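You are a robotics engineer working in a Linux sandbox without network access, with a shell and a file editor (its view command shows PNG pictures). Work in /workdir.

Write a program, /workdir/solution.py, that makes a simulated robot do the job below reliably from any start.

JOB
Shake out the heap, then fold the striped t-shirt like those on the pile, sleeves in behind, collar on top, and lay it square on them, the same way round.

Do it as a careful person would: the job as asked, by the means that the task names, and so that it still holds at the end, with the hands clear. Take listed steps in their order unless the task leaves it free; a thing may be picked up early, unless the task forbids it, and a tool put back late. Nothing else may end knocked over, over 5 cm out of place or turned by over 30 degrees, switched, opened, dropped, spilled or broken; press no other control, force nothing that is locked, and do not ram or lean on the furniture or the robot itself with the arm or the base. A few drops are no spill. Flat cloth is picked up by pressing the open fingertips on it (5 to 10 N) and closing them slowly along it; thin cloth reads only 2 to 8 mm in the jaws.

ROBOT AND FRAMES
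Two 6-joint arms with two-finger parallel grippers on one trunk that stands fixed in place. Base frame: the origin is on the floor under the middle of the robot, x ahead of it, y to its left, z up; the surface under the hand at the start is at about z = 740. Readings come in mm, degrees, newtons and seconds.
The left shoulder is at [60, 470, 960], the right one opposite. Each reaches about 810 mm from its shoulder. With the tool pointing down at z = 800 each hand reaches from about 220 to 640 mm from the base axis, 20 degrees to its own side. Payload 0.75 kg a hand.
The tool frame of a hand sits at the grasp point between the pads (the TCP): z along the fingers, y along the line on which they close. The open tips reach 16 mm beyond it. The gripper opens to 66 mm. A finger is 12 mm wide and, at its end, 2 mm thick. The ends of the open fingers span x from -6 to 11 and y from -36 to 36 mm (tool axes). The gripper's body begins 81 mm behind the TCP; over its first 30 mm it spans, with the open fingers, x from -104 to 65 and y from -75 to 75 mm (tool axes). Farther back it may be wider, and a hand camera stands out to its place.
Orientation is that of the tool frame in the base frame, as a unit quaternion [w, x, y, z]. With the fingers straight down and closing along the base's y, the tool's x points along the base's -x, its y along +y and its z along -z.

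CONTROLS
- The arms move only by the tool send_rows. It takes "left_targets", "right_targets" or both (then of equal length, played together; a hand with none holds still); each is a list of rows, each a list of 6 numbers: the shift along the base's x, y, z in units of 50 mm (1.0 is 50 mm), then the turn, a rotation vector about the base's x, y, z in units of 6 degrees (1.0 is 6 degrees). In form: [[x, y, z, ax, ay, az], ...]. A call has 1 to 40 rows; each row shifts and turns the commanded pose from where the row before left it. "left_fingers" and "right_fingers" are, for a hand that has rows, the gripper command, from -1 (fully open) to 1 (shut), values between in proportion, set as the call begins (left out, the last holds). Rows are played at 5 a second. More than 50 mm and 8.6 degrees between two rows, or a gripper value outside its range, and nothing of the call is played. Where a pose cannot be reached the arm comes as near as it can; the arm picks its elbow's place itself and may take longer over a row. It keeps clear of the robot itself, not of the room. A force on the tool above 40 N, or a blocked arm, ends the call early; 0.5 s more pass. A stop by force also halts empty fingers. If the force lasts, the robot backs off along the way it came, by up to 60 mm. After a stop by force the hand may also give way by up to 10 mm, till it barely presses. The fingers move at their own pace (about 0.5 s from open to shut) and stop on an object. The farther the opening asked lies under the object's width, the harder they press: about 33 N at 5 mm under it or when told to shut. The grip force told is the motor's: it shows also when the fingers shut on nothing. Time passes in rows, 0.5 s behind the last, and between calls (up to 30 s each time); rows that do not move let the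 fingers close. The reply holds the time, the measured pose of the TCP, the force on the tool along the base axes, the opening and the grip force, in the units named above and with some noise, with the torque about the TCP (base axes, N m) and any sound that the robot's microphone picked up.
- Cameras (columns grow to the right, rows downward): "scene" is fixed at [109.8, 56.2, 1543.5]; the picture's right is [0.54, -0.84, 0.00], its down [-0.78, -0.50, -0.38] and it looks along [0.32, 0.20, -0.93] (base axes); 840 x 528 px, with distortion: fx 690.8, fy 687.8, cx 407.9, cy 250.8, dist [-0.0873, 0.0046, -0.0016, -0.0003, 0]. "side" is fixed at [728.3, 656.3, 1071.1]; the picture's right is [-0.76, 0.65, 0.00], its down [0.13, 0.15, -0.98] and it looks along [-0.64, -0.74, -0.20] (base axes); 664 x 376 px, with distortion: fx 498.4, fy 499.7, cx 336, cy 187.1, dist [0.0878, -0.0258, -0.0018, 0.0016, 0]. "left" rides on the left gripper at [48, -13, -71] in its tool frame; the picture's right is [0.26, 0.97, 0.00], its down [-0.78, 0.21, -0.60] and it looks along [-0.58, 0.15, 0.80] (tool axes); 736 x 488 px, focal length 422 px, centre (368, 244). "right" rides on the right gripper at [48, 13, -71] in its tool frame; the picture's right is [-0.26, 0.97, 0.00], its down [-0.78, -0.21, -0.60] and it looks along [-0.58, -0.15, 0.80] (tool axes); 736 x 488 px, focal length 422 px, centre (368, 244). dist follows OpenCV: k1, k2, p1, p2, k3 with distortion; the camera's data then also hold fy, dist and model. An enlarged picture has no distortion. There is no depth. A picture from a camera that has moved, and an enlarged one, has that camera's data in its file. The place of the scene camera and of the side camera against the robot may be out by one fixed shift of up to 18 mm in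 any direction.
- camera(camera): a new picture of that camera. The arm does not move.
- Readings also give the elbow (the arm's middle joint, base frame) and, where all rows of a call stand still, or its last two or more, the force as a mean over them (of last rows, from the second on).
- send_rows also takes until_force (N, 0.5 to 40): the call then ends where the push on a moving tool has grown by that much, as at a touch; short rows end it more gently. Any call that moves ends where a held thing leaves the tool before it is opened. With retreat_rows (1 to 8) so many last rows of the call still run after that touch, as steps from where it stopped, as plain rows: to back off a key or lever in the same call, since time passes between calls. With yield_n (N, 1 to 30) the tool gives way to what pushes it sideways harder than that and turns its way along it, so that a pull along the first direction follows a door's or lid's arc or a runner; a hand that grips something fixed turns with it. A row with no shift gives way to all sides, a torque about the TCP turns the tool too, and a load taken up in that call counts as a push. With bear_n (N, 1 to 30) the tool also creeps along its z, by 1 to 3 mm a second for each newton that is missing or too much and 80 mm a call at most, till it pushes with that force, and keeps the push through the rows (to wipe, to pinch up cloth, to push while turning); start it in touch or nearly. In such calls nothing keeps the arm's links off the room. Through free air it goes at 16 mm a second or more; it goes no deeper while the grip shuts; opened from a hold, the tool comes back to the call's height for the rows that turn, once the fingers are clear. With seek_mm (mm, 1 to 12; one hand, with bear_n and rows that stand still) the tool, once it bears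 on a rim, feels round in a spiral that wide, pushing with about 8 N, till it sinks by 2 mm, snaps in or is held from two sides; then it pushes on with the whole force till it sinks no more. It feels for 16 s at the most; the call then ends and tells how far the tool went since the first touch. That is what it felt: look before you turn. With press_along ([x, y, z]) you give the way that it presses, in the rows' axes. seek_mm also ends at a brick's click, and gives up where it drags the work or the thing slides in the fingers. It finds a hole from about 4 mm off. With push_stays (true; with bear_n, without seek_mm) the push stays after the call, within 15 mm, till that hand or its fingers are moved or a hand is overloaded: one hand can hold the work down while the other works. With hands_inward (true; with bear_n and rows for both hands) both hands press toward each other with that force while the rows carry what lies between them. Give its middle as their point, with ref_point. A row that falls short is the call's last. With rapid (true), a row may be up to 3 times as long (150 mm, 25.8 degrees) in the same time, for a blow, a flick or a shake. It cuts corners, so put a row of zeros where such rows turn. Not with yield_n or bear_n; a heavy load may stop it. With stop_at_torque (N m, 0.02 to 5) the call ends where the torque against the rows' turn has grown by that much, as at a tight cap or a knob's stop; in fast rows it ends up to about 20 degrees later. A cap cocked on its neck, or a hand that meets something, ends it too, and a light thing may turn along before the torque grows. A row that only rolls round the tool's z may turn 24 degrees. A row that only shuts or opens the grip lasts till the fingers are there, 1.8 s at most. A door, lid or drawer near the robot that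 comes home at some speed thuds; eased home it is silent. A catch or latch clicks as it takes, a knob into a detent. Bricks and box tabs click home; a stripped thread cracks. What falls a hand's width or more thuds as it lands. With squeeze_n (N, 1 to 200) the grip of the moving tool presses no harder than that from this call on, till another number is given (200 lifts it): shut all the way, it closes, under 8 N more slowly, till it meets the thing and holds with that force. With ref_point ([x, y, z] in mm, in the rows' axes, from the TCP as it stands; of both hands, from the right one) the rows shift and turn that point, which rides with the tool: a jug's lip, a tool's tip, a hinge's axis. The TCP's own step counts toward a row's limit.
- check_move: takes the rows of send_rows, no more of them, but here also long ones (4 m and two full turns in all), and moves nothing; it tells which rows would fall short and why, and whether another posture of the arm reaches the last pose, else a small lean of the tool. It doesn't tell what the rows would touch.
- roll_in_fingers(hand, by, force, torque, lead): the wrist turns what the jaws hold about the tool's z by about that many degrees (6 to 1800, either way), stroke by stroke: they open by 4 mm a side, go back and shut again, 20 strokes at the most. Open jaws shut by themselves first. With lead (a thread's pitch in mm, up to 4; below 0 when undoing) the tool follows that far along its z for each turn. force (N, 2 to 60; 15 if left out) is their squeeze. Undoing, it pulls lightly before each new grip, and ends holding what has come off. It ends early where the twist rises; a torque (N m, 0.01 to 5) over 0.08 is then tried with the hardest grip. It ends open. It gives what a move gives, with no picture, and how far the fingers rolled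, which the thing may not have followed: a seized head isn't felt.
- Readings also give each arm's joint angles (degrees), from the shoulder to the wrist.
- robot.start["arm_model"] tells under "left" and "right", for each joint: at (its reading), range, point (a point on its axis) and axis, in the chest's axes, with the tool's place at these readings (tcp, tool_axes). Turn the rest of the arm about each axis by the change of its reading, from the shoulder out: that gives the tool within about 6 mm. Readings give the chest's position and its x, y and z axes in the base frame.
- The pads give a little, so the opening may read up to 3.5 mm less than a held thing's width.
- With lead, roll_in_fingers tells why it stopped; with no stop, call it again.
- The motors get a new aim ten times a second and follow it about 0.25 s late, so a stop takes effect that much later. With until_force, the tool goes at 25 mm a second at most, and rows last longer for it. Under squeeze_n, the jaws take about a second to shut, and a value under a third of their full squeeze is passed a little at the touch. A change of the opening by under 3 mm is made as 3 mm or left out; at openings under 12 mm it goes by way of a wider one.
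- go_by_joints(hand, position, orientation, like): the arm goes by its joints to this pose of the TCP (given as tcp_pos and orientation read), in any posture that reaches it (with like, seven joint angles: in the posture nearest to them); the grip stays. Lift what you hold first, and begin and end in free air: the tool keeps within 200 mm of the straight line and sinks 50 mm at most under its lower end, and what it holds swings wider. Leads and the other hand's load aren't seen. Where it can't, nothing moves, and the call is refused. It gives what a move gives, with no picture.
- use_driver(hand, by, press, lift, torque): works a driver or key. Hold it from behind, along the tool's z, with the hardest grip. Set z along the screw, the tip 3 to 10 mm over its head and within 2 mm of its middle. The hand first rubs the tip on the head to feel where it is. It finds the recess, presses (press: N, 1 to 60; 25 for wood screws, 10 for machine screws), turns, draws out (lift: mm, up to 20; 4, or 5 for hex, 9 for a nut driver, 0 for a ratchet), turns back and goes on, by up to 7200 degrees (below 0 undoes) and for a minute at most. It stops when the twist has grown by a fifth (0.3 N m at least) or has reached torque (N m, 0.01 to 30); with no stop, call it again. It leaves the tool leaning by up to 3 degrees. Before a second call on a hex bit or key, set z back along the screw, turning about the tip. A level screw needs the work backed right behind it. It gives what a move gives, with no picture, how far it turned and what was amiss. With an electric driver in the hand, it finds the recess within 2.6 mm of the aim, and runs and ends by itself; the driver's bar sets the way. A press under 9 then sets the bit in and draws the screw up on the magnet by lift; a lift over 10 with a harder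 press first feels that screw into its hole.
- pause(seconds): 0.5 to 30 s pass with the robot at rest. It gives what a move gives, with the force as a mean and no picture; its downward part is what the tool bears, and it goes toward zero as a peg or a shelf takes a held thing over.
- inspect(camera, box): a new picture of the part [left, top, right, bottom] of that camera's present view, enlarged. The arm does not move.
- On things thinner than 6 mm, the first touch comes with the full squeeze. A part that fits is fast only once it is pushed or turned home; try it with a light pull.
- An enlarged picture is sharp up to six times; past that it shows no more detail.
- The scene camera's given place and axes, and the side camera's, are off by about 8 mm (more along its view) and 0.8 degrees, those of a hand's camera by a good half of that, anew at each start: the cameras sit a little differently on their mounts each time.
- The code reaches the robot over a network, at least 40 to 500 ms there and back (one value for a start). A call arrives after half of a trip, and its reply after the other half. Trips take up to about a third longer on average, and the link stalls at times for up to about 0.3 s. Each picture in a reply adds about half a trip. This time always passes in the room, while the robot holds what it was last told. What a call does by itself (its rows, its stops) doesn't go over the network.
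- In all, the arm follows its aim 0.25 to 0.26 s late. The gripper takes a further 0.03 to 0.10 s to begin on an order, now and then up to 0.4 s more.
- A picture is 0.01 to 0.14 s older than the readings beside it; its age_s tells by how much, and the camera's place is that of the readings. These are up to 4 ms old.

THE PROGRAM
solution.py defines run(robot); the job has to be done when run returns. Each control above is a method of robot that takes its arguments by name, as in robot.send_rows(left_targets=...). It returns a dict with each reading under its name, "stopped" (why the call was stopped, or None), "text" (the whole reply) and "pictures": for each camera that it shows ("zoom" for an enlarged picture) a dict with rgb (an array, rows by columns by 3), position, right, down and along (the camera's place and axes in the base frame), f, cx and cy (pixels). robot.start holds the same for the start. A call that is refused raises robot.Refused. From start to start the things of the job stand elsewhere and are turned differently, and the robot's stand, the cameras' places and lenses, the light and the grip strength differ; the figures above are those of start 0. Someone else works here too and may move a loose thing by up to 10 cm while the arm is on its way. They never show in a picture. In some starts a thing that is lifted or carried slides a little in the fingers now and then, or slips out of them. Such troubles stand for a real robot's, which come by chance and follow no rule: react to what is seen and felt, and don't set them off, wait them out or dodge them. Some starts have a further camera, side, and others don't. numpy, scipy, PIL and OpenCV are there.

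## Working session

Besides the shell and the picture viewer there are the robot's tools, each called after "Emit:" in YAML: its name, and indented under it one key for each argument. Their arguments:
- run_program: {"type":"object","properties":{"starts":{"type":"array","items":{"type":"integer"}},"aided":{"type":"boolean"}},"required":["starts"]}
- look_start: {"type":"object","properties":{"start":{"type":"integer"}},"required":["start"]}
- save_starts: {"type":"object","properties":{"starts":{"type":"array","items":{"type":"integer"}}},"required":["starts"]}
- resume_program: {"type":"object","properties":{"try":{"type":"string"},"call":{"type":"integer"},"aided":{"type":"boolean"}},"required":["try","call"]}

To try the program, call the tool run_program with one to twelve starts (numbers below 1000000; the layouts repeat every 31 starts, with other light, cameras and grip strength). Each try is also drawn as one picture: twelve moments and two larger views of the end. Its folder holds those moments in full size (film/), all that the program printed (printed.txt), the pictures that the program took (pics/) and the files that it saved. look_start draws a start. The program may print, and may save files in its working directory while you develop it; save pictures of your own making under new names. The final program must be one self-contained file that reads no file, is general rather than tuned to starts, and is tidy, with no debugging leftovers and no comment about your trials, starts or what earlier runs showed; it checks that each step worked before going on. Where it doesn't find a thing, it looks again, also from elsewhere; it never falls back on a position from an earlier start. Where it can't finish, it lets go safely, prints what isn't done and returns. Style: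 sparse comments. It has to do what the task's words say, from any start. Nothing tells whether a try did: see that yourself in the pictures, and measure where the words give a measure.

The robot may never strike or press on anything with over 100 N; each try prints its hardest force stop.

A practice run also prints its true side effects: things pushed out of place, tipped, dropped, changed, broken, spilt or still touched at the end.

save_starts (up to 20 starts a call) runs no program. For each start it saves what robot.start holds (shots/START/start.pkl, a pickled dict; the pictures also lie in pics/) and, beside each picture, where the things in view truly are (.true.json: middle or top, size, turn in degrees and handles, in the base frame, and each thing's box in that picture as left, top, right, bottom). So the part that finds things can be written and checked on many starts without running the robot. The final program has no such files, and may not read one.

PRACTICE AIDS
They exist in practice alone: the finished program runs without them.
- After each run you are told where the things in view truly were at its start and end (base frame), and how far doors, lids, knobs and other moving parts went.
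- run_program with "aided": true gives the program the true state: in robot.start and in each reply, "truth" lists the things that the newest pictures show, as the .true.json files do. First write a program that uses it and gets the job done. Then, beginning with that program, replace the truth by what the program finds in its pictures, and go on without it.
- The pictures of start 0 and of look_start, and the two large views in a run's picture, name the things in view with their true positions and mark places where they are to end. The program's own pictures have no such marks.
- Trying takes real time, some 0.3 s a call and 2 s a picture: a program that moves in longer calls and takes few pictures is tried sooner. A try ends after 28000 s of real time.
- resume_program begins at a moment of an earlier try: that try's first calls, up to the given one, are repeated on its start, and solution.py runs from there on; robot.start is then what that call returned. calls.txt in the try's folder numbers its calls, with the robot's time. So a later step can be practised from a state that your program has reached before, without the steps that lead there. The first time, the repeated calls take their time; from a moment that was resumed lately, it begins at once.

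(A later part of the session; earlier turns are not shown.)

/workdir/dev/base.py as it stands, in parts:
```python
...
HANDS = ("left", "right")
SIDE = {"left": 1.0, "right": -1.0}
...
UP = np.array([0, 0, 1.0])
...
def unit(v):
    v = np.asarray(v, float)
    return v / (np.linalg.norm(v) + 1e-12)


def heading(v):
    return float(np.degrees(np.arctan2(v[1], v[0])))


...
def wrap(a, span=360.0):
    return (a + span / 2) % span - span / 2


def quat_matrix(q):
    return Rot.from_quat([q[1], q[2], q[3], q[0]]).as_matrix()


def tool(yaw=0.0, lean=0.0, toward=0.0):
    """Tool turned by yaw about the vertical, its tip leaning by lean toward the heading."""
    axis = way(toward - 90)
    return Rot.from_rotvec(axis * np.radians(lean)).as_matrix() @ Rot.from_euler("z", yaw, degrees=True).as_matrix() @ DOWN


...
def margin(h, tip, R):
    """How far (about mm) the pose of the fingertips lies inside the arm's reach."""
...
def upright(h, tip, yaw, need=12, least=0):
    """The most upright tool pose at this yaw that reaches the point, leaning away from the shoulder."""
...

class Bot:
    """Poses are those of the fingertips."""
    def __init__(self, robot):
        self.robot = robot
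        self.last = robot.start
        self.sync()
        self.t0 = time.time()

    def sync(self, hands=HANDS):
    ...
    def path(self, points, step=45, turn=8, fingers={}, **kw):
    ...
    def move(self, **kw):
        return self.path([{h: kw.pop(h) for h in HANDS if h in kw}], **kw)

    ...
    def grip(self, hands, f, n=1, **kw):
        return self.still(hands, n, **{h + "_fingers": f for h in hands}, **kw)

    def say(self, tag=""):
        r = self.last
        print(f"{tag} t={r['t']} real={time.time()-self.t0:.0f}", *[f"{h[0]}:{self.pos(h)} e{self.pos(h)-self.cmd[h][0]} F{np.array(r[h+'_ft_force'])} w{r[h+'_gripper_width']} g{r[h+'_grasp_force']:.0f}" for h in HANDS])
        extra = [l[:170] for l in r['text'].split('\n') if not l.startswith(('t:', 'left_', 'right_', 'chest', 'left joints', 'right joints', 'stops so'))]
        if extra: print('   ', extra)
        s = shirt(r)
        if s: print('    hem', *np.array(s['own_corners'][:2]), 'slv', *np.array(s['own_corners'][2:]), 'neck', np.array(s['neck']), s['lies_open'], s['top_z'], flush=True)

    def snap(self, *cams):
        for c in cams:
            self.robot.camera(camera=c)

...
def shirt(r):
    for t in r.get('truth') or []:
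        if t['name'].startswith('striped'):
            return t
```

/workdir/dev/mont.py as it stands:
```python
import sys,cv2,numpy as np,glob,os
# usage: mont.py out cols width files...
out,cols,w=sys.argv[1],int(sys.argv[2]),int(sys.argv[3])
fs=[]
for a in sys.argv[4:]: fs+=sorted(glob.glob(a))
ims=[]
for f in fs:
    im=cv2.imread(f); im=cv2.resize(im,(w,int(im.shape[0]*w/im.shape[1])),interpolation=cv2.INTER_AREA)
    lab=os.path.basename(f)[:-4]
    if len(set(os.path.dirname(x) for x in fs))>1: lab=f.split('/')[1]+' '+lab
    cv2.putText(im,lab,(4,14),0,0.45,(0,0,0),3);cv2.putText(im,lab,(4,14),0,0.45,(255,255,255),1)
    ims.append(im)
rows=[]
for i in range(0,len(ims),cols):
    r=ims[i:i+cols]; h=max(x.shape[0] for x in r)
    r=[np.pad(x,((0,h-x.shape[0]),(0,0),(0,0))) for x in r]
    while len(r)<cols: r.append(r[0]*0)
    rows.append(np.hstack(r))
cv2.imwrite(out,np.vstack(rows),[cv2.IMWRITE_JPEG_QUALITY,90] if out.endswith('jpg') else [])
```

Emit:
run_program:
  starts: [21,17,20,5]
  aided: true

```text
start 21: the program ran to its end; ended at 31 s after 24 calls; force stops 0; side effects: none; picture: runs/005_start21/film.png
truly, at the start (base frame, mm): striped t-shirt middle [421.0, -4.0, 772.0], its own corners (two of the hem, then the upper outer ends) [[343.0, -18.0, 741.0], [414.0, -2.0, 741.0], [481.0, -97.0, 741.0], [358.0, 66.0, 741.0]], the middle of its top edge [507.0, -17.0, 745.0], 21% lying open; yo-yo middle [240.0, -320.0, 755.0], turned 90.0 degrees; folded red t-shirt middle [380.0, 468.0, 801.0], turned -120.0 degrees; folded grey t-shirt middle [379.0, 466.0, 780.0], turned -120.0 degrees; green shorts middle [423.0, -419.0, 768.0], its own corners (two of the hem, then the upper outer ends) [[377.0, -402.0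, 741.0], [404.0, -511.0, 741.0], [454.0, -472.0, 743.0], [471.0, -435.0, 741.0]], the middle of its top edge [543.0, -430.0, 756.0], 25% lying open; folded yellow t-shirt middle [382.0, 467.0, 759.0], turned -121.0 degrees; t-shirt board middle [382.0, 465.0, 744.0], turned -120.0 degrees; whistle middle [213.0, -441.0, 749.0], turned -98.0 degrees
truly, at the end (base frame, mm): striped t-shirt middle [317.0, 57.0, 752.0], its own corners (two of the hem, then the upper outer ends) [[472.0, 161.0, 743.0], [416.0, -110.0, 751.0], [279.0, -150.0, 741.0], [277.0, 249.0, 760.0]], the middle of its top edge [327.0, 38.0, 746.0], 50% lying open; folded red t-shirt middle [380.0, 468.0, 801.0], turned -120.0 degrees; folded grey t-shirt middle [379.0, 466.0, 780.0], turned -120.0 degrees; folded yellow t-shirt middle [382.0, 467.0, 759.0], turned -121.0 degrees; green shorts middle [423.0, -419.0, 768.0], its own corners (two of the hem, then the upper outer ends) [[377.0, -402.0, 741.0], [404.0, -511.0, 741.0], [454.0, -472.0, 743.0], [471.0, -435.0, 741.0]], the middle of its top edge [543.0, -430.0, 756.0], 25% lying open; t-shirt board middle [382.0, 465.0, 744.0], turned -120.0 degrees; whistle middle [213.0, -441.0, 749.0], turned -98.0 degrees; yo-yo middle [240.0, -320.0, 755.0], turned 90.0 degrees
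near t=3.9 real=6 l:[363.  60. 759.] e[-2.  2.  6.] F[ 1. -2.  3.] w46.1 g0 r:[472. -85. 761.] e[-1.  0.  8.] F[3. 3. 4.] w46.1 g0
    hem [343. -18. 741.] [414.  -2. 741.] slv [481. -96. 741.] [358.  66. 741.] neck [507. -17. 745.] 0.21 851.0
press t=5.0 real=13 l:[364.  59. 743.] e[-1.  0. 10.] F[ 2. -2. 10.] w45.9 g0 r:[473. -84. 744.] e[-0.  1. 11.] F[-4. -4.  9.] w45.8 g0
    hem [343. -18. 741.] [414.  -2. 741.] slv [481. -97. 741.] [358.  65. 741.] neck [507. -18. 745.] 0.21 849.0
shut t=13.6 real=183 l:[361.  55. 743.] e[-3. -4. 10.] F[ 0. -2. 11.] w6.1 g12 r:[474. -83. 744.] e[ 1.  2. 11.] F[ 3.  4. 10.] w5.0 g34
    hem [343. -17. 741.] [414.  -2. 741.] slv [482. -96. 741.] [354.  60. 750.] neck [508. -18. 745.] 0.19 848.0
high t=17.0 real=251 l:[ 422.  184. 1156.] e[  2.  -6. -14.] F[ 0. -1. -6.] w4.6 g33 r:[ 426. -184. 1157.] e[  6.   6. -13.] F[ 1.  3. -6.] w4.6 g33
    hem [412. 149. 890.] [ 412. -146.  912.] slv [ 437. -192. 1152.] [ 415.  190. 1159.] neck [ 429.   11. 1061.] 0.17 1183.0
shaken t=19.4 real=294 l:[ 418.  187. 1193.] e[-2. -3.  3.] F[ -9.   7. -10.] w4.6 g33 r:[ 417. -188. 1194.] e[-3.  2.  4.] F[-10.  -7. -10.] w4.6 g33
    hem [417. 150. 927.] [ 399. -144.  944.] slv [ 429. -197. 1189.] [ 410.  194. 1196.] neck [ 427.   12. 1101.] 0.15 1222.0
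wide t=20.3 real=308 l:[ 421.  206. 1183.] e[  1. -14.  -7.] F[ 13. -14.  10.] w4.6 g33 r:[ 422. -206. 1184.] e[ 2. 14. -6.] F[14. 15. 12.] w4.6 g33
    hem [416. 147. 926.] [ 406. -135.  941.] slv [ 434. -214. 1179.] [ 414.  212. 1187.] neck [ 422.   10. 1102.] 0.13 1211.0
laid t=24.8 real=365 l:[281. 215. 778.] e[ 1. -5. 13.] F[ 3. -9.  6.] w4.5 g33 r:[ 284. -212.  780.] e[ 4.  8. 15.] F[ 4. 10.  6.] w4.6 g33
    hem [460. 136. 750.] [ 429. -121.  749.] slv [ 295. -220.  776.] [274. 221. 783.] neck [321.   4. 746.] 0.46 803.0
end t=30.4 real=397 l:[ 299.  467. 1121.] e[-1. -3.  1.] F[-8. -0. -8.] w49.9 g0 r:[ 299. -467. 1128.] e[-1.  3.  8.] F[-9.  1. -8.] w49.8 g0
    hem [472. 161. 743.] [ 416. -110.  751.] slv [ 279. -150.  741.] [277. 249. 760.] neck [327.  38. 746.] 0.5 792.0

start 17: the program ran to its end; ended at 27 s after 23 calls; force stops 0; side effects: none; picture: runs/005_start17/film.png
truly, at the start (base frame, mm): striped t-shirt middle [416.0, -12.0, 772.0], its own corners (two of the hem, then the upper outer ends) [[337.0, -6.0, 741.0], [410.0, -8.0, 741.0], [452.0, -117.0, 741.0], [373.0, 72.0, 741.0]], the middle of its top edge [496.0, -46.0, 745.0], 21% lying open; yo-yo middle [240.0, -320.0, 755.0], turned 90.0 degrees; green shorts middle [423.0, -419.0, 768.0], its own corners (two of the hem, then the upper outer ends) [[377.0, -402.0, 741.0], [404.0, -511.0, 741.0], [454.0, -472.0, 743.0], [471.0, -435.0, 741.0]], the middle of its top edge [543.0, -430.0, 756.0], 25% lying open; whistle middle [213.0, -441.0, 749.0], turned -98.0 degrees
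truly, at the end (base frame, mm): striped t-shirt middle [313.0, 17.0, 752.0], its own corners (two of the hem, then the upper outer ends) [[463.0, 151.0, 742.0], [443.0, -129.0, 742.0], [295.0, -209.0, 749.0], [302.0, 217.0, 757.0]], the middle of its top edge [337.0, 2.0, 746.0], 52% lying open; folded red t-shirt middle [383.0, 444.0, 801.0], turned -62.0 degrees; folded grey t-shirt middle [388.0, 437.0, 780.0], turned -61.0 degrees; folded yellow t-shirt middle [386.0, 445.0, 759.0], turned -63.0 degrees; green shorts middle [423.0, -419.0, 768.0], its own corners (two of the hem, then the upper outer ends) [[377.0, -402.0, 741.0], [404.0, -511.0, 741.0], [454.0, -472.0, 743.0], [471.0, -435.0, 741.0]], the middle of its top edge [543.0, -430.0, 756.0], 25% lying open; whistle middle [213.0, -441.0, 749.0], turned -98.0 degrees; t-shirt board middle [387.0, 445.0, 744.0], turned -62.0 degrees; yo-yo middle [240.0, -320.0, 755.0], turned 90.0 degrees
near t=3.8 real=6 l:[375.  65. 759.] e[-2.  2.  6.] F[0. 0. 4.] w46.1 g0 r:[ 445. -103.  760.] e[-2.  1.  7.] F[4. 3. 4.] w46.1 g0
    hem [337.  -6. 741.] [410.  -8. 741.] slv [ 452. -116.  741.] [373.  72. 741.] neck [496. -46. 745.] 0.21 851.0
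press t=4.8 real=13 l:[376.  64. 742.] e[-1.  1.  9.] F[ 1. -2.  9.] w46.1 g0 r:[ 445. -102.  741.] e[-2.  1.  8.] F[2. 2. 7.] w45.9 g0
    hem [337.  -6. 741.] [410.  -8. 741.] slv [ 451. -117.  741.] [373.  71. 741.] neck [497. -47. 745.] 0.2 849.0
shut t=10.9 real=151 l:[374.  62. 742.] e[-3. -1.  9.] F[-4.  2. 11.] w5.4 g18 r:[ 446. -102.  741.] e[-1.  2.  8.] F[-3. -3.  8.] w6.7 g8
    hem [337.  -4. 741.] [410.  -8. 741.] slv [ 448. -118.  745.] [371.  69. 749.] neck [497. -48. 745.] 0.19 848.0
high t=14.1 real=214 l:[ 421.  187. 1157.] e[  1.  -3. -13.] F[-1. -1. -7.] w5.2 g18 r:[ 425. -186. 1155.] e[  5.   4. -15.] F[ -1.   2. -10.] w6.1 g7
    hem [412. 149. 892.] [ 406. -145.  910.] slv [ 434. -200. 1162.] [ 414.  195. 1161.] neck [ 424.   11. 1060.] 0.15 1191.0
shaken t=16.1 real=241 l:[ 421.  187. 1188.] e[ 1. -3. -2.] F[-10.   7. -10.] w5.2 g18 r:[ 416. -185. 1195.] e[-4.  5.  5.] F[-11.  -8. -11.] w6.1 g6
    hem [419. 144. 923.] [ 388. -150.  945.] slv [ 425. -198. 1202.] [ 414.  194. 1192.] neck [ 426.    7. 1095.] 0.15 1230.0
wide t=16.9 real=250 l:[ 423.  208. 1180.] e[  3. -12. -10.] F[ 14. -14.  12.] w5.2 g18 r:[ 422. -205. 1186.] e[ 2. 15. -4.] F[14. 14. 14.] w6.3 g6
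    hem [421. 147. 923.] [ 396. -132.  940.] slv [ 431. -218. 1193.] [ 417.  215. 1184.] neck [ 427.    7. 1098.] 0.13 1219.0
laid t=21.2 real=304 l:[277. 217. 777.] e[-3. -3. 12.] F[ 3. -9.  5.] w5.2 g18 r:[ 283. -215.  776.] e[ 3.  5. 11.] F[ 5. 10.  7.] w4.3 g26
    hem [466. 148. 743.] [ 442. -128.  742.] slv [ 293. -225.  782.] [273. 223. 783.] neck [335.   4. 746.] 0.48 804.0
end t=26.2 real=335 l:[ 298.  469. 1125.] e[-2. -1.  5.] F[ -8.  -1. -10.] w49.5 g0 r:[ 298. -468. 1125.] e[-2.  2.  5.] F[ -8.   1. -11.] w49.7 g0
    hem [463. 151. 742.] [ 443. -129.  742.] slv [ 295. -209.  749.] [302. 217. 757.] neck [337.   2. 746.] 0.52 788.0

start 20: the program ran to its end; ended at 28 s after 20 calls; force stops 0; side effects: none; picture: runs/005_start20/film.png
truly, at the start (base frame, mm): striped t-shirt middle [371.0, 9.0, 772.0], its own corners (two of the hem, then the upper outer ends) [[292.0, 14.0, 741.0], [365.0, 13.0, 741.0], [408.0, -95.0, 741.0], [326.0, 92.0, 741.0]], the middle of its top edge [452.0, -24.0, 745.0], 20% lying open; yo-yo middle [240.0, -320.0, 755.0], turned 90.0 degrees; folded red t-shirt middle [396.0, 425.0, 801.0], turned -99.0 degrees; green shorts middle [423.0, -419.0, 768.0], its own corners (two of the hem, then the upper outer ends) [[377.0, -402.0, 741.0], [404.0, -511.0, 741.0], [454.0, -472.0, 743.0], [471.0, -435.0, 741.0]], the middle of its top edge [543.0, -430.0, 756.0], 25% lying open; folded grey t-shirt middle [399.0, 414.0, 780.0], turned -99.0 degrees; folded yellow t-shirt middle [399.0, 425.0, 759.0], turned -100.0 degrees; whistle middle [213.0, -441.0, 749.0], turned -98.0 degrees; t-shirt board middle [399.0, 424.0, 744.0], turned -99.0 degrees
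truly, at the end (base frame, mm): striped t-shirt middle [393.0, -10.0, 755.0], its own corners (two of the hem, then the upper outer ends) [[478.0, 158.0, 742.0], [488.0, 64.0, 751.0], [430.0, -249.0, 748.0], [340.0, 121.0, 741.0]], the middle of its top edge [392.0, -79.0, 742.0], 35% lying open; folded red t-shirt middle [396.0, 425.0, 801.0], turned -99.0 degrees; folded grey t-shirt middle [399.0, 414.0, 780.0], turned -99.0 degrees; green shorts middle [423.0, -419.0, 768.0], its own corners (two of the hem, then the upper outer ends) [[377.0, -402.0, 741.0], [404.0, -511.0, 741.0], [454.0, -472.0, 743.0], [471.0, -435.0, 741.0]], the middle of its top edge [543.0, -430.0, 756.0], 25% lying open; folded yellow t-shirt middle [399.0, 425.0, 759.0], turned -100.0 degrees; whistle middle [213.0, -441.0, 749.0], turned -98.0 degrees; t-shirt board middle [399.0, 424.0, 744.0], turned -99.0 degrees; yo-yo middle [240.0, -320.0, 755.0], turned 90.0 degrees
near t=3.9 real=5 l:[ 311.  171. 1070.] e[-0. -0. -0.] F[ 2. -1.  1.] w65.9 g0 r:[402. -82. 761.] e[-1. -1.  8.] F[2. 3. 4.] w46.0 g0
    hem [292.  14. 741.] [365.  13. 741.] slv [408. -95. 741.] [326.  92. 741.] neck [452. -24. 745.] 0.2 851.0
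press t=4.9 real=13 l:[ 311.  171. 1070.] e[-0. -0. -0.] F[ 0. -1.  1.] w65.9 g0 r:[402. -82. 742.] e[-1. -0.  9.] F[3. 3. 5.] w46.0 g0
    hem [292.  14. 741.] [365.  13. 741.] slv [408. -95. 741.] [326.  92. 741.] neck [452. -24. 745.] 0.21 850.0
shut t=10.1 real=87 l:[ 310.  171. 1070.] e[-0. -0. -0.] F[ 2. -1.  1.] w65.9 g0 r:[404. -82. 741.] e[1. 0. 8.] F[2. 2. 6.] w5.1 g23
    hem [292.  14. 741.] [365.  13. 741.] slv [409. -94. 745.] [326.  92. 741.] neck [452. -25. 745.] 0.2 848.0
high t=15.4 real=173 l:[ 302.  471. 1119.] e[ 2.  1. -1.] F[ 4. -1. -2.] w65.9 g0 r:[ 431.    2. 1269.] e[ 1.  2. -1.] F[-12. -16. -17.] w4.8 g23
    hem [490.  88. 841.] [340. -15. 996.] slv [ 444.   -3. 1282.] [372.   5. 844.] neck [ 384.  -70. 1071.] 0.12 1297.0
shaken t=17.8 real=205 l:[ 302.  471. 1119.] e[ 2.  1. -1.] F[ 4. -1. -1.] w65.9 g0 r:[ 440.   11. 1248.] e[ 10.  11. -22.] F[17. 21. 16.] w4.8 g23
    hem [480.  81. 813.] [375.  99. 971.] slv [ 453.    7. 1261.] [374.  29. 822.] neck [ 468.  -44. 1046.] 0.1 1277.0
laid t=21.9 real=261 l:[ 302.  471. 1120.] e[ 2.  1. -0.] F[ 4. -0.  0.] w65.9 g0 r:[ 429. -218.  801.] e[-1.  2. 11.] F[2. 2. 5.] w4.4 g23
    hem [478. 158. 742.] [488.  64. 753.] slv [ 444. -217.  810.] [340. 121. 741.] neck [392. -79. 742.] 0.33 825.0
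end t=27.1 real=290 l:[ 302.  471. 1120.] e[2. 1. 0.] F[ 4. -1.  0.] w65.9 g0 r:[ 303. -466. 1119.] e[ 3.  4. -1.] F[ 1.  1. -6.] w49.8 g0
    hem [478. 158. 742.] [488.  64. 751.] slv [ 430. -249.  748.] [340. 121. 741.] neck [392. -79. 742.] 0.35 787.0

start 5: the program ran to its end; ended at 23 s after 19 calls; force stops 0; side effects: none; picture: runs/005_start5/film.png
truly, at the start (base frame, mm): striped t-shirt middle [445.0, -12.0, 772.0], its own corners (two of the hem, then the upper outer ends) [[366.0, -1.0, 741.0], [439.0, -8.0, 741.0], [474.0, -119.0, 741.0], [406.0, 74.0, 741.0]], the middle of its top edge [522.0, -51.0, 745.0], 20% lying open; folded red t-shirt middle [372.0, 438.0, 801.0], turned -95.0 degrees; yo-yo middle [240.0, -320.0, 755.0], turned 90.0 degrees; folded grey t-shirt middle [375.0, 429.0, 780.0], turned -94.0 degrees; folded yellow t-shirt middle [375.0, 438.0, 759.0], turned -96.0 degrees; t-shirt board middle [375.0, 437.0, 744.0], turned -95.0 degrees; green shorts middle [423.0, -419.0, 768.0], its own corners (two of the hem, then the upper outer ends) [[377.0, -402.0, 741.0], [404.0, -511.0, 741.0], [454.0, -472.0, 743.0], [471.0, -435.0, 741.0]], the middle of its top edge [543.0, -430.0, 756.0], 25% lying open
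truly, at the end (base frame, mm): striped t-shirt middle [390.0, -119.0, 758.0], its own corners (two of the hem, then the upper outer ends) [[367.0, 71.0, 742.0], [433.0, -71.0, 741.0], [464.0, -204.0, 741.0], [451.0, -40.0, 745.0]], the middle of its top edge [437.0, -228.0, 762.0], 31% lying open; folded red t-shirt middle [372.0, 438.0, 801.0], turned -95.0 degrees; folded grey t-shirt middle [375.0, 429.0, 780.0], turned -94.0 degrees; folded yellow t-shirt middle [375.0, 438.0, 759.0], turned -96.0 degrees; green shorts middle [423.0, -419.0, 768.0], its own corners (two of the hem, then the upper outer ends) [[377.0, -402.0, 741.0], [404.0, -511.0, 741.0], [454.0, -472.0, 743.0], [471.0, -435.0, 741.0]], the middle of its top edge [543.0, -430.0, 756.0], 25% lying open; t-shirt board middle [375.0, 437.0, 744.0], turned -95.0 degrees; yo-yo middle [240.0, -320.0, 755.0], turned 90.0 degrees
near t=3.3 real=6 l:[ 358.  216. 1029.] e[-0. -0.  0.] F[-2.  1. -1.] w65.9 g0 r:[513. -48. 758.] e[-2. -0.  5.] F[5. 5. 4.] w45.9 g0
    hem [366.  -1. 741.] [439.  -8. 741.] slv [ 474. -119.  741.] [406.  74. 741.] neck [523. -54. 745.] 0.21 843.0
press t=4.3 real=13 l:[ 358.  216. 1029.] e[-0. -0.  0.] F[-1.  0. -2.] w65.9 g0 r:[516. -45. 751.] e[ 1.  2. 18.] F[-1. -0. 14.] w46.2 g0
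    hem [366.  -1. 741.] [439.  -8. 741.] slv [ 474. -119.  741.] [406.  74. 741.] neck [526. -52. 745.] 0.21 838.0
shut t=6.7 real=43 l:[ 358.  216. 1029.] e[-0.  0.  0.] F[-1.  0.  0.] w65.9 g0 r:[517. -46. 747.] e[ 2.  1. 14.] F[ 6.  5. 13.] w5.9 g17
    hem [366.  -1. 741.] [440.  -9. 741.] slv [ 478. -120.  741.] [406.  74. 741.] neck [532. -52. 742.] 0.2 836.0
high t=11.4 real=141 l:[ 303.  471. 1118.] e[ 3.  1. -2.] F[ 4. -1. -6.] w65.9 g0 r:[ 436.    6. 1250.] e[  6.   6. -20.] F[ -5.  -7. -12.] w4.3 g25
    hem [361.  -2. 858.] [ 469.  -29. 1003.] slv [ 498.   22. 1174.] [ 482.   28. 1009.] neck [ 453.   21. 1240.] 0.1 1266.0
shaken t=13.3 real=173 l:[ 303.  471. 1119.] e[ 3.  1. -1.] F[ 4. -2. -4.] w65.9 g0 r:[ 436.   11. 1253.] e[  6.  11. -17.] F[14. 17. 14.] w4.3 g25
    hem [367.   3. 857.] [ 476.  -21. 1006.] slv [ 497.   25. 1176.] [ 486.   28. 1011.] neck [ 452.   25. 1242.] 0.1 1268.0
laid t=17.2 real=229 l:[ 303.  471. 1120.] e[ 3.  1. -0.] F[ 4. -1. -2.] w65.9 g0 r:[ 427. -218.  799.] e[-3.  2.  9.] F[2. 2. 5.] w4.1 g25
    hem [367.  71. 742.] [433. -71. 741.] slv [ 465. -202.  741.] [451. -40. 745.] neck [ 440. -208.  782.] 0.29 810.0
end t=22.4 real=279 l:[ 303.  471. 1120.] e[3. 1. 0.] F[ 4. -1. -1.] w65.9 g0 r:[ 299. -466. 1118.] e[-1.  4. -2.] F[-0.  0. -9.] w49.7 g0
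    hem [367.  71. 742.] [433. -71. 741.] slv [ 464. -204.  741.] [451. -40. 745.] neck [ 437. -228.  762.] 0.31 798.0
```

```bash
cd /workdir; ls runs
```

```text
003_start0
004_start21
005_start17
005_start20
005_start21
005_start5
```

```bash
cd /workdir; python3 dev/mont.py view/m.jpg 4 440 'runs/005_start17/pics/0[1-9]?_s*.png' runs/005_start20/pics/$(ls runs/005_start20/pics | grep 'side.png' | sed -n 3p) runs/005_start20/pics/$(ls runs/005_start20/pics | grep scene.png | tail -1)  runs/005_start5/pics/$(ls runs/005_start5/pics | grep 'side.png' | sed -n 3p) runs/005_start5/pics/$(ls runs/005_start5/pics | grep scene.png | tail -1); cat runs/005_start17/calls.txt | tr '\n' ';'
```

```text
1 2.4 s send_rows;2 3.8 s send_rows;3 4.8 s send_rows;4 4.9 s camera;5 5.1 s camera;6 10.9 s send_rows;7 11.0 s camera;8 11.1 s camera;9 14.1 s send_rows;10 14.2 s camera;11 14.3 s camera;12 16.1 s send_rows;13 16.9 s send_rows;14 17.0 s camera;15 17.2 s camera;16 21.2 s send_rows;17 21.3 s camera;18 21.4 s camera;19 22.5 s send_rows;20 23.9 s send_rows;21 26.2 s send_rows;22 26.3 s camera;23 26.4 s camera;
```

View /workdir/view/m.jpg

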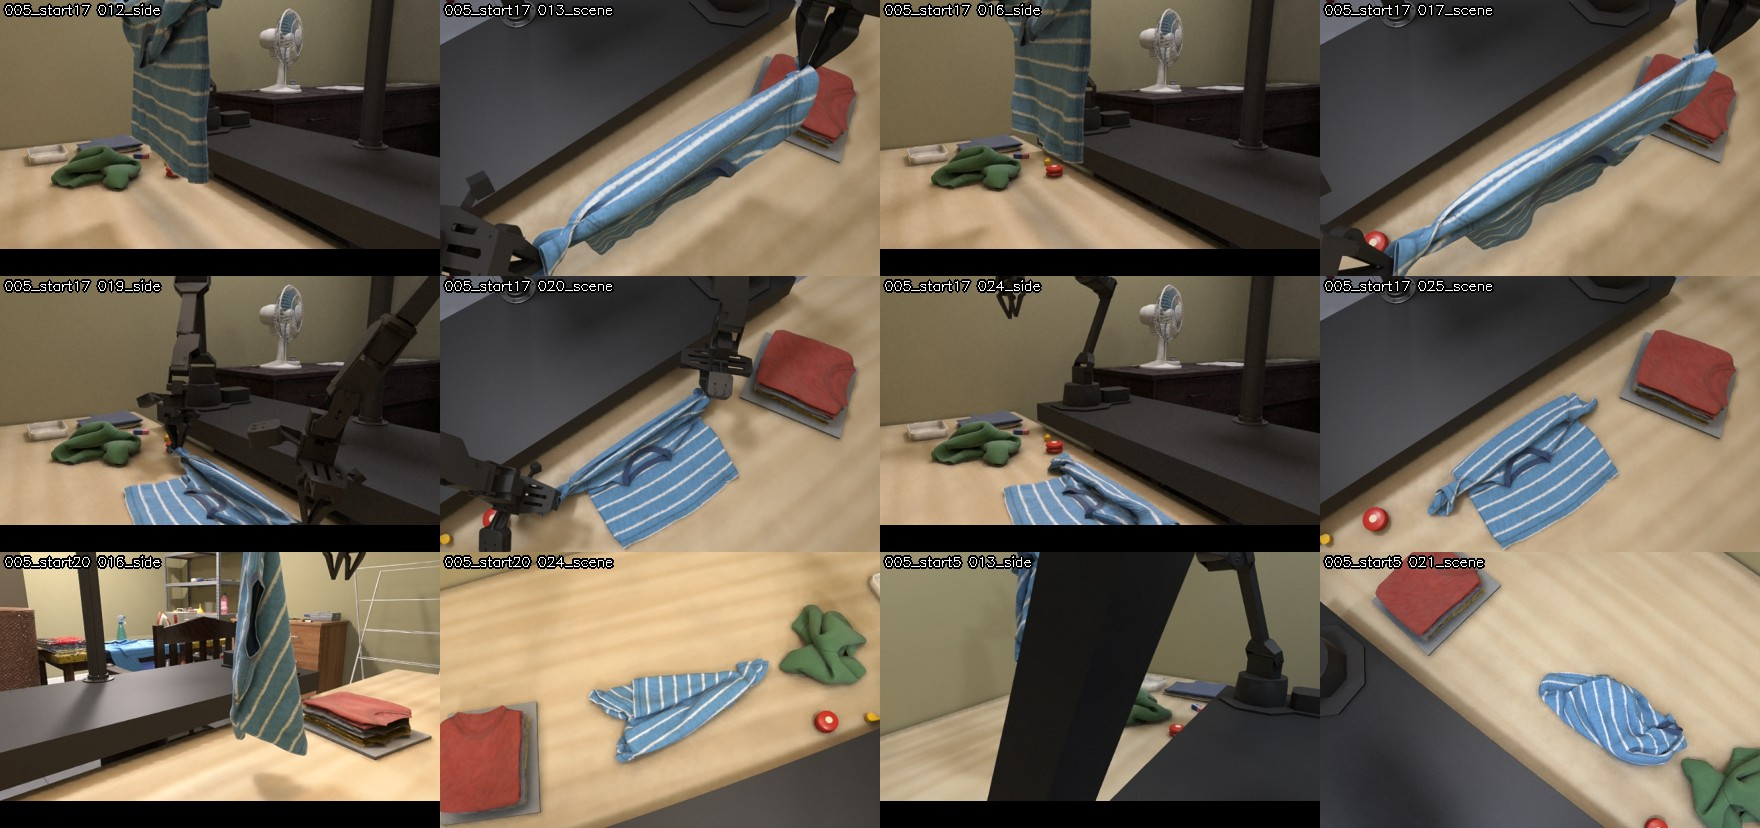

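```bash
cd /workdir; python3 - <<'E'
s=open('dev/base.py').read()
s=s.replace('''class Bot:''','''def level(h, tip, yaw, need=10, prefer=0, slack=60):
    """A pose with both fingertips level that reaches the point, as near as can be to this yaw and lean."""
    best = None
    for dy in range(-slack, slack + 1, 5):
        for lean in range(-55, 56, 3):
            R = tool(yaw + dy, lean, yaw + dy)
            cost = abs(dy) * 1.5 + abs(lean - prefer) + 50 * max(0, need - margin(h, tip, R))
            if best is None or cost < best[0]:
                best = (cost, R)
    return best[1]


LOG = open("log.txt", "w")
def log(*a):
    print(*a, file=LOG, flush=True)


class Bot:''')
s=s.replace("print(f\"{tag}","log(f\"{tag}").replace("if extra: print(","if extra: log(").replace("if s: print(","if s: log(").replace(", flush=True)\n\n    def snap",")\n\n    def snap")
open('dev/base.py','w').write(s)
E
cat > dev/e2.py <<'E'

def pinch(b, goals, opening=40, hover=60, fast=False):
    hands = list(goals)
    f = 1 - 2 * opening / 66
    b.path([{h: (p + UP * hover, R) for h, (p, R) in goals.items()}, {h: (p + UP * 10, R) for h, (p, R) in goals.items()}], fingers={h: f for h in hands})
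    b.move(**{h: (p - UP * 8, R) for h, (p, R) in goals.items()}, step=10); b.say('press')
    if fast:
        b.move(**{h: (p - UP * 9, R) for h, (p, R) in goals.items()}, step=0.2, fingers={h: 1 for h in hands})
    else:
        b.grip(hands, 1, 1)
    b.say('shut')


def flat(p, z=741):
    return np.array([p[0], p[1], z], float)


def release(b, hands, opening=35, back=None, rise=70):
    b.grip(hands, 1 - 2 * opening / 66)
    b.move(**{h: (b.cmd[h][0] + UP * rise + (back[h] if back else 0), b.cmd[h][1]) for h in hands})


def two(x, w, z, lean=30, yaw=45, y0=0):
    return {h: (np.array([x, y0 + w * SIDE[h], z], float), tool(-yaw * SIDE[h], lean, -yaw * SIDE[h])) for h in HANDS}


def look(b, tag):
    b.move(**two(330, 330, 1050, 0, 0)); b.snap('scene'); b.say(tag)


def frame(b):
    s = shirt(b.last)
    H0, H1, A, B = [flat(p) for p in s['own_corners']]
    neck = flat(s['neck'])
    u = unit((H0 + H1) / 2 - neck)
    v = np.cross(UP, u)
    return neck, u, v, {'left': H0, 'right': H1}, {'left': B, 'right': A}


def arc(h, p, q, R0, R1, n=6, rise=None, end=14):
    pts = []
    d = np.linalg.norm(q - p)
    rise = d * 0.42 if rise is None else rise
    w = Rot.from_matrix(R1 @ R0.T).as_rotvec()
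    for k in range(1, n + 1):
        a = np.pi * k / n
        s = (1 - np.cos(a)) / 2
        pts.append((p + (q - p) * s + UP * (rise * np.sin(a) + end * k / n), Rot.from_rotvec(w * k / n).as_matrix() @ R0))
    return pts


def carry(b, goals, n=6):
    arcs = {h: arc(h, b.cmd[h][0] * [1, 1, 0] + UP * 745, q, b.cmd[h][1], R, n, end=6) for h, (q, R) in goals.items()}
    b.path([{h: arcs[h][k] for h in arcs} for k in range(n)], step=30); b.say('carried')


def run(robot):
    b = Bot(robot)
    s = shirt(robot.start)
    A, B = np.array(s['own_corners'][2]), np.array(s['own_corners'][3])
    c = np.array(s['centre'])
    var = {421: 0, 416: 1, 371: 2, 445: 3, 412: 4, 376: 5, 453: 6, 456: 7}[int(round(c[0]))]
    fold = [1, 2, 3, 1, 2, 3, 1, 2][var]
    fast = var >= 4
    A = A + unit((c-A)*[1,1,0])*14; B = B + unit((c-B)*[1,1,0])*10
    ya, yb = wrap(heading(A-c), 180), wrap(heading(B-c), 180)
    pinch(b, {'left': (B, upright('left', B, yb)), 'right': (A, upright('right', A, ya))}, hover=130, opening=40)
    b.path([{h: (b.cmd[h][0] + UP * 120, b.cmd[h][1]) for h in HANDS}, two(450, 205, 1100)]); b.say('high')
    b.path([two(450, 205, 1020), two(450, 205, 1100)] * 2, step=140, rapid=True); b.say('shaken')
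    b.path([two(560, 205, 1030, 35), two(290, 205, 770, 10)]); b.say('laid')
    release(b, HANDS, 50)
    look(b, 'first')
    neck, u, v, H, S = frame(b)
    v = unit(H['left'] - H['right']); u = np.cross(v, UP)
    P = {h: H[h] - u * 12 - v * SIDE[h] * 12 for h in HANDS}
    yaw = 45 if var % 2 else 0
    pinch(b, {h: (P[h], level(h, P[h], -yaw * SIDE[h])) for h in HANDS}, fast=fast)
    b.path([two(400, 138, 900, 15, yaw), two(400, 140, 1190, 30, yaw)]); b.say('high')
    b.path([two(400, 140, 1130, 30, yaw), two(400, 140, 1200, 30, yaw)] * 2, step=140, rapid=True); b.say('shaken')
    b.snap('side', 'scene')
    b.path([two(280, 142, 1130, 30, yaw), two(570, 142, 830, 35, yaw), two(610, 142, 760, 38, yaw)]); b.say('laid')
    if fold == 3:
        b.snap('scene')
        carry(b, {h: (flat([610, 50 * SIDE[h]]), level(h, flat([610, 50 * SIDE[h]]), -45 * SIDE[h], prefer=40)) for h in HANDS})
    release(b, HANDS)
    look(b, 'second')
    neck, u, v, H, S = frame(b)
    mirror = lambda p, h: p - 2 * v * ((p - neck) @ v - 90 * SIDE[h])
    PH = {h: H[h] - u * 14 - v * SIDE[h] * 8 for h in HANDS}
    PS = {h: S[h] + u * 15 - v * SIDE[h] * 18 for h in HANDS}
    if fold == 1:
        for h, o in (HANDS, HANDS[::-1]):
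            pinch(b, {h: (PH[h], level(h, PH[h], -15 * SIDE[h])), o: (PS[h], level(o, PS[h], 70 * SIDE[h], prefer=20))}, fast=fast)
            carry(b, {h: (mirror(PH[h], h), level(h, mirror(PH[h], h), -25 * SIDE[h])), o: (mirror(PS[h], h), level(o, mirror(PS[h], h), 70 * SIDE[h], prefer=40))})
            release(b, HANDS)
            look(b, 'side')
    else:
        pinch(b, {h: (PS[h], level(h, PS[h], 0)) for h in HANDS}, fast=fast)
        for h in HANDS:
            carry(b, {h: (mirror(PS[h], h), level(h, mirror(PS[h], h), 0))})
            release(b, [h], rise=100, back={h: v * SIDE[h] * (100 if h == 'left' else 0)})
        look(b, 'sleeves')
        if fold == 2:
            neck2, u2, v2, H, S = frame(b)
            PH = {h: H[h] - u * 14 - v * SIDE[h] * 8 for h in HANDS}
            pinch(b, {h: (PH[h], level(h, PH[h], -25 * SIDE[h])) for h in HANDS}, fast=fast)
            carry(b, {h: (mirror(PH[h], h), level(h, mirror(PH[h], h), -45 * SIDE[h], prefer=40)) for h in HANDS})
            release(b, HANDS)
            look(b, 'corners')
E
cat dev/base.py dev/e2.py > solution.py
cat > dev/fake.py <<'E'
"""Kinematic dry run: catches exceptions and refused rows, prints reach margins."""
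import pickle, json, sys, numpy as np, importlib.util, os
from scipy.spatial.transform import Rotation as Rot
os.chdir('/tmp')
spec=importlib.util.spec_from_file_location('sol','/workdir/solution.py'); sol=importlib.util.module_from_spec(spec); spec.loader.exec_module(sol)
class R:
    class Refused(Exception): pass
    def __init__(s,n,truths):
        s.start=pickle.load(open(f'/workdir/shots/{n}/start.pkl','rb'))
        s.start['truth']=json.load(open(f'/workdir/shots/{n}/pics/000_scene.true.json'))['things']
        s.st=dict(s.start); s.truths=truths; s.n=0
    def camera(s,camera): return dict(s.st)
    def inspect(s,**k): return dict(s.st)
    def send_rows(s,**k):
        st=dict(s.st); s.n+=1
        for h in sol.HANDS:
            rows=k.get(h+'_targets')
            if not rows: continue
            assert len(rows)<=40
            p=np.array(st[h+'_tcp_pos']); Rm=sol.quat_matrix(st[h+'_orientation']); worst=1e9
            for r in rows:
                r=np.array(r); lim=3 if k.get('rapid') else 1
                assert np.linalg.norm(r[:3])<=lim+1e-6 and np.linalg.norm(r[3:])*6<=8.6*lim,r
                p=p+r[:3]*50; Rm=Rot.from_rotvec(r[3:]*6,degrees=True).as_matrix()@Rm
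                m=sol.margin(h,p+Rm[:,2]*16,Rm)
                if m<worst: worst,wp=m,p
            if worst<3: print('call',s.n,h,'margin',round(worst),wp)
            q=Rot.from_matrix(Rm).as_quat(); st[h+'_tcp_pos']=list(p); st[h+'_orientation']=[q[3],*q[:3]]
            n=len(rows)
        st['t']+=n*0.2+0.6
        for c,t in s.truths:
            if s.n>=c: st['truth']=[dict(sol.shirt(s.start),**t)]
        s.st=st; return st
for n in map(int,sys.argv[1:]):
    r=R(n,[(5,dict(own_corners=[[470,150,741],[450,-140,741],[290,-200,741],[290,200,741]],neck=[330,0,741])),(14,dict(own_corners=[[620,150,741],[620,-150,741],[320,-220,741],[320,220,741]],neck=[250,0,741]))])
    sol.run(r); print(n,'calls',r.n,'t',round(r.st['t']))
E
python3 dev/fake.py 21 17 20 5 9 10 27 28
```

```text
21 calls 32 t 60
17 calls 35 t 62
20 calls 29 t 53
5 calls 32 t 61
9 calls 35 t 65
10 calls 29 t 55
27 calls 32 t 63
28 calls 35 t 65
```

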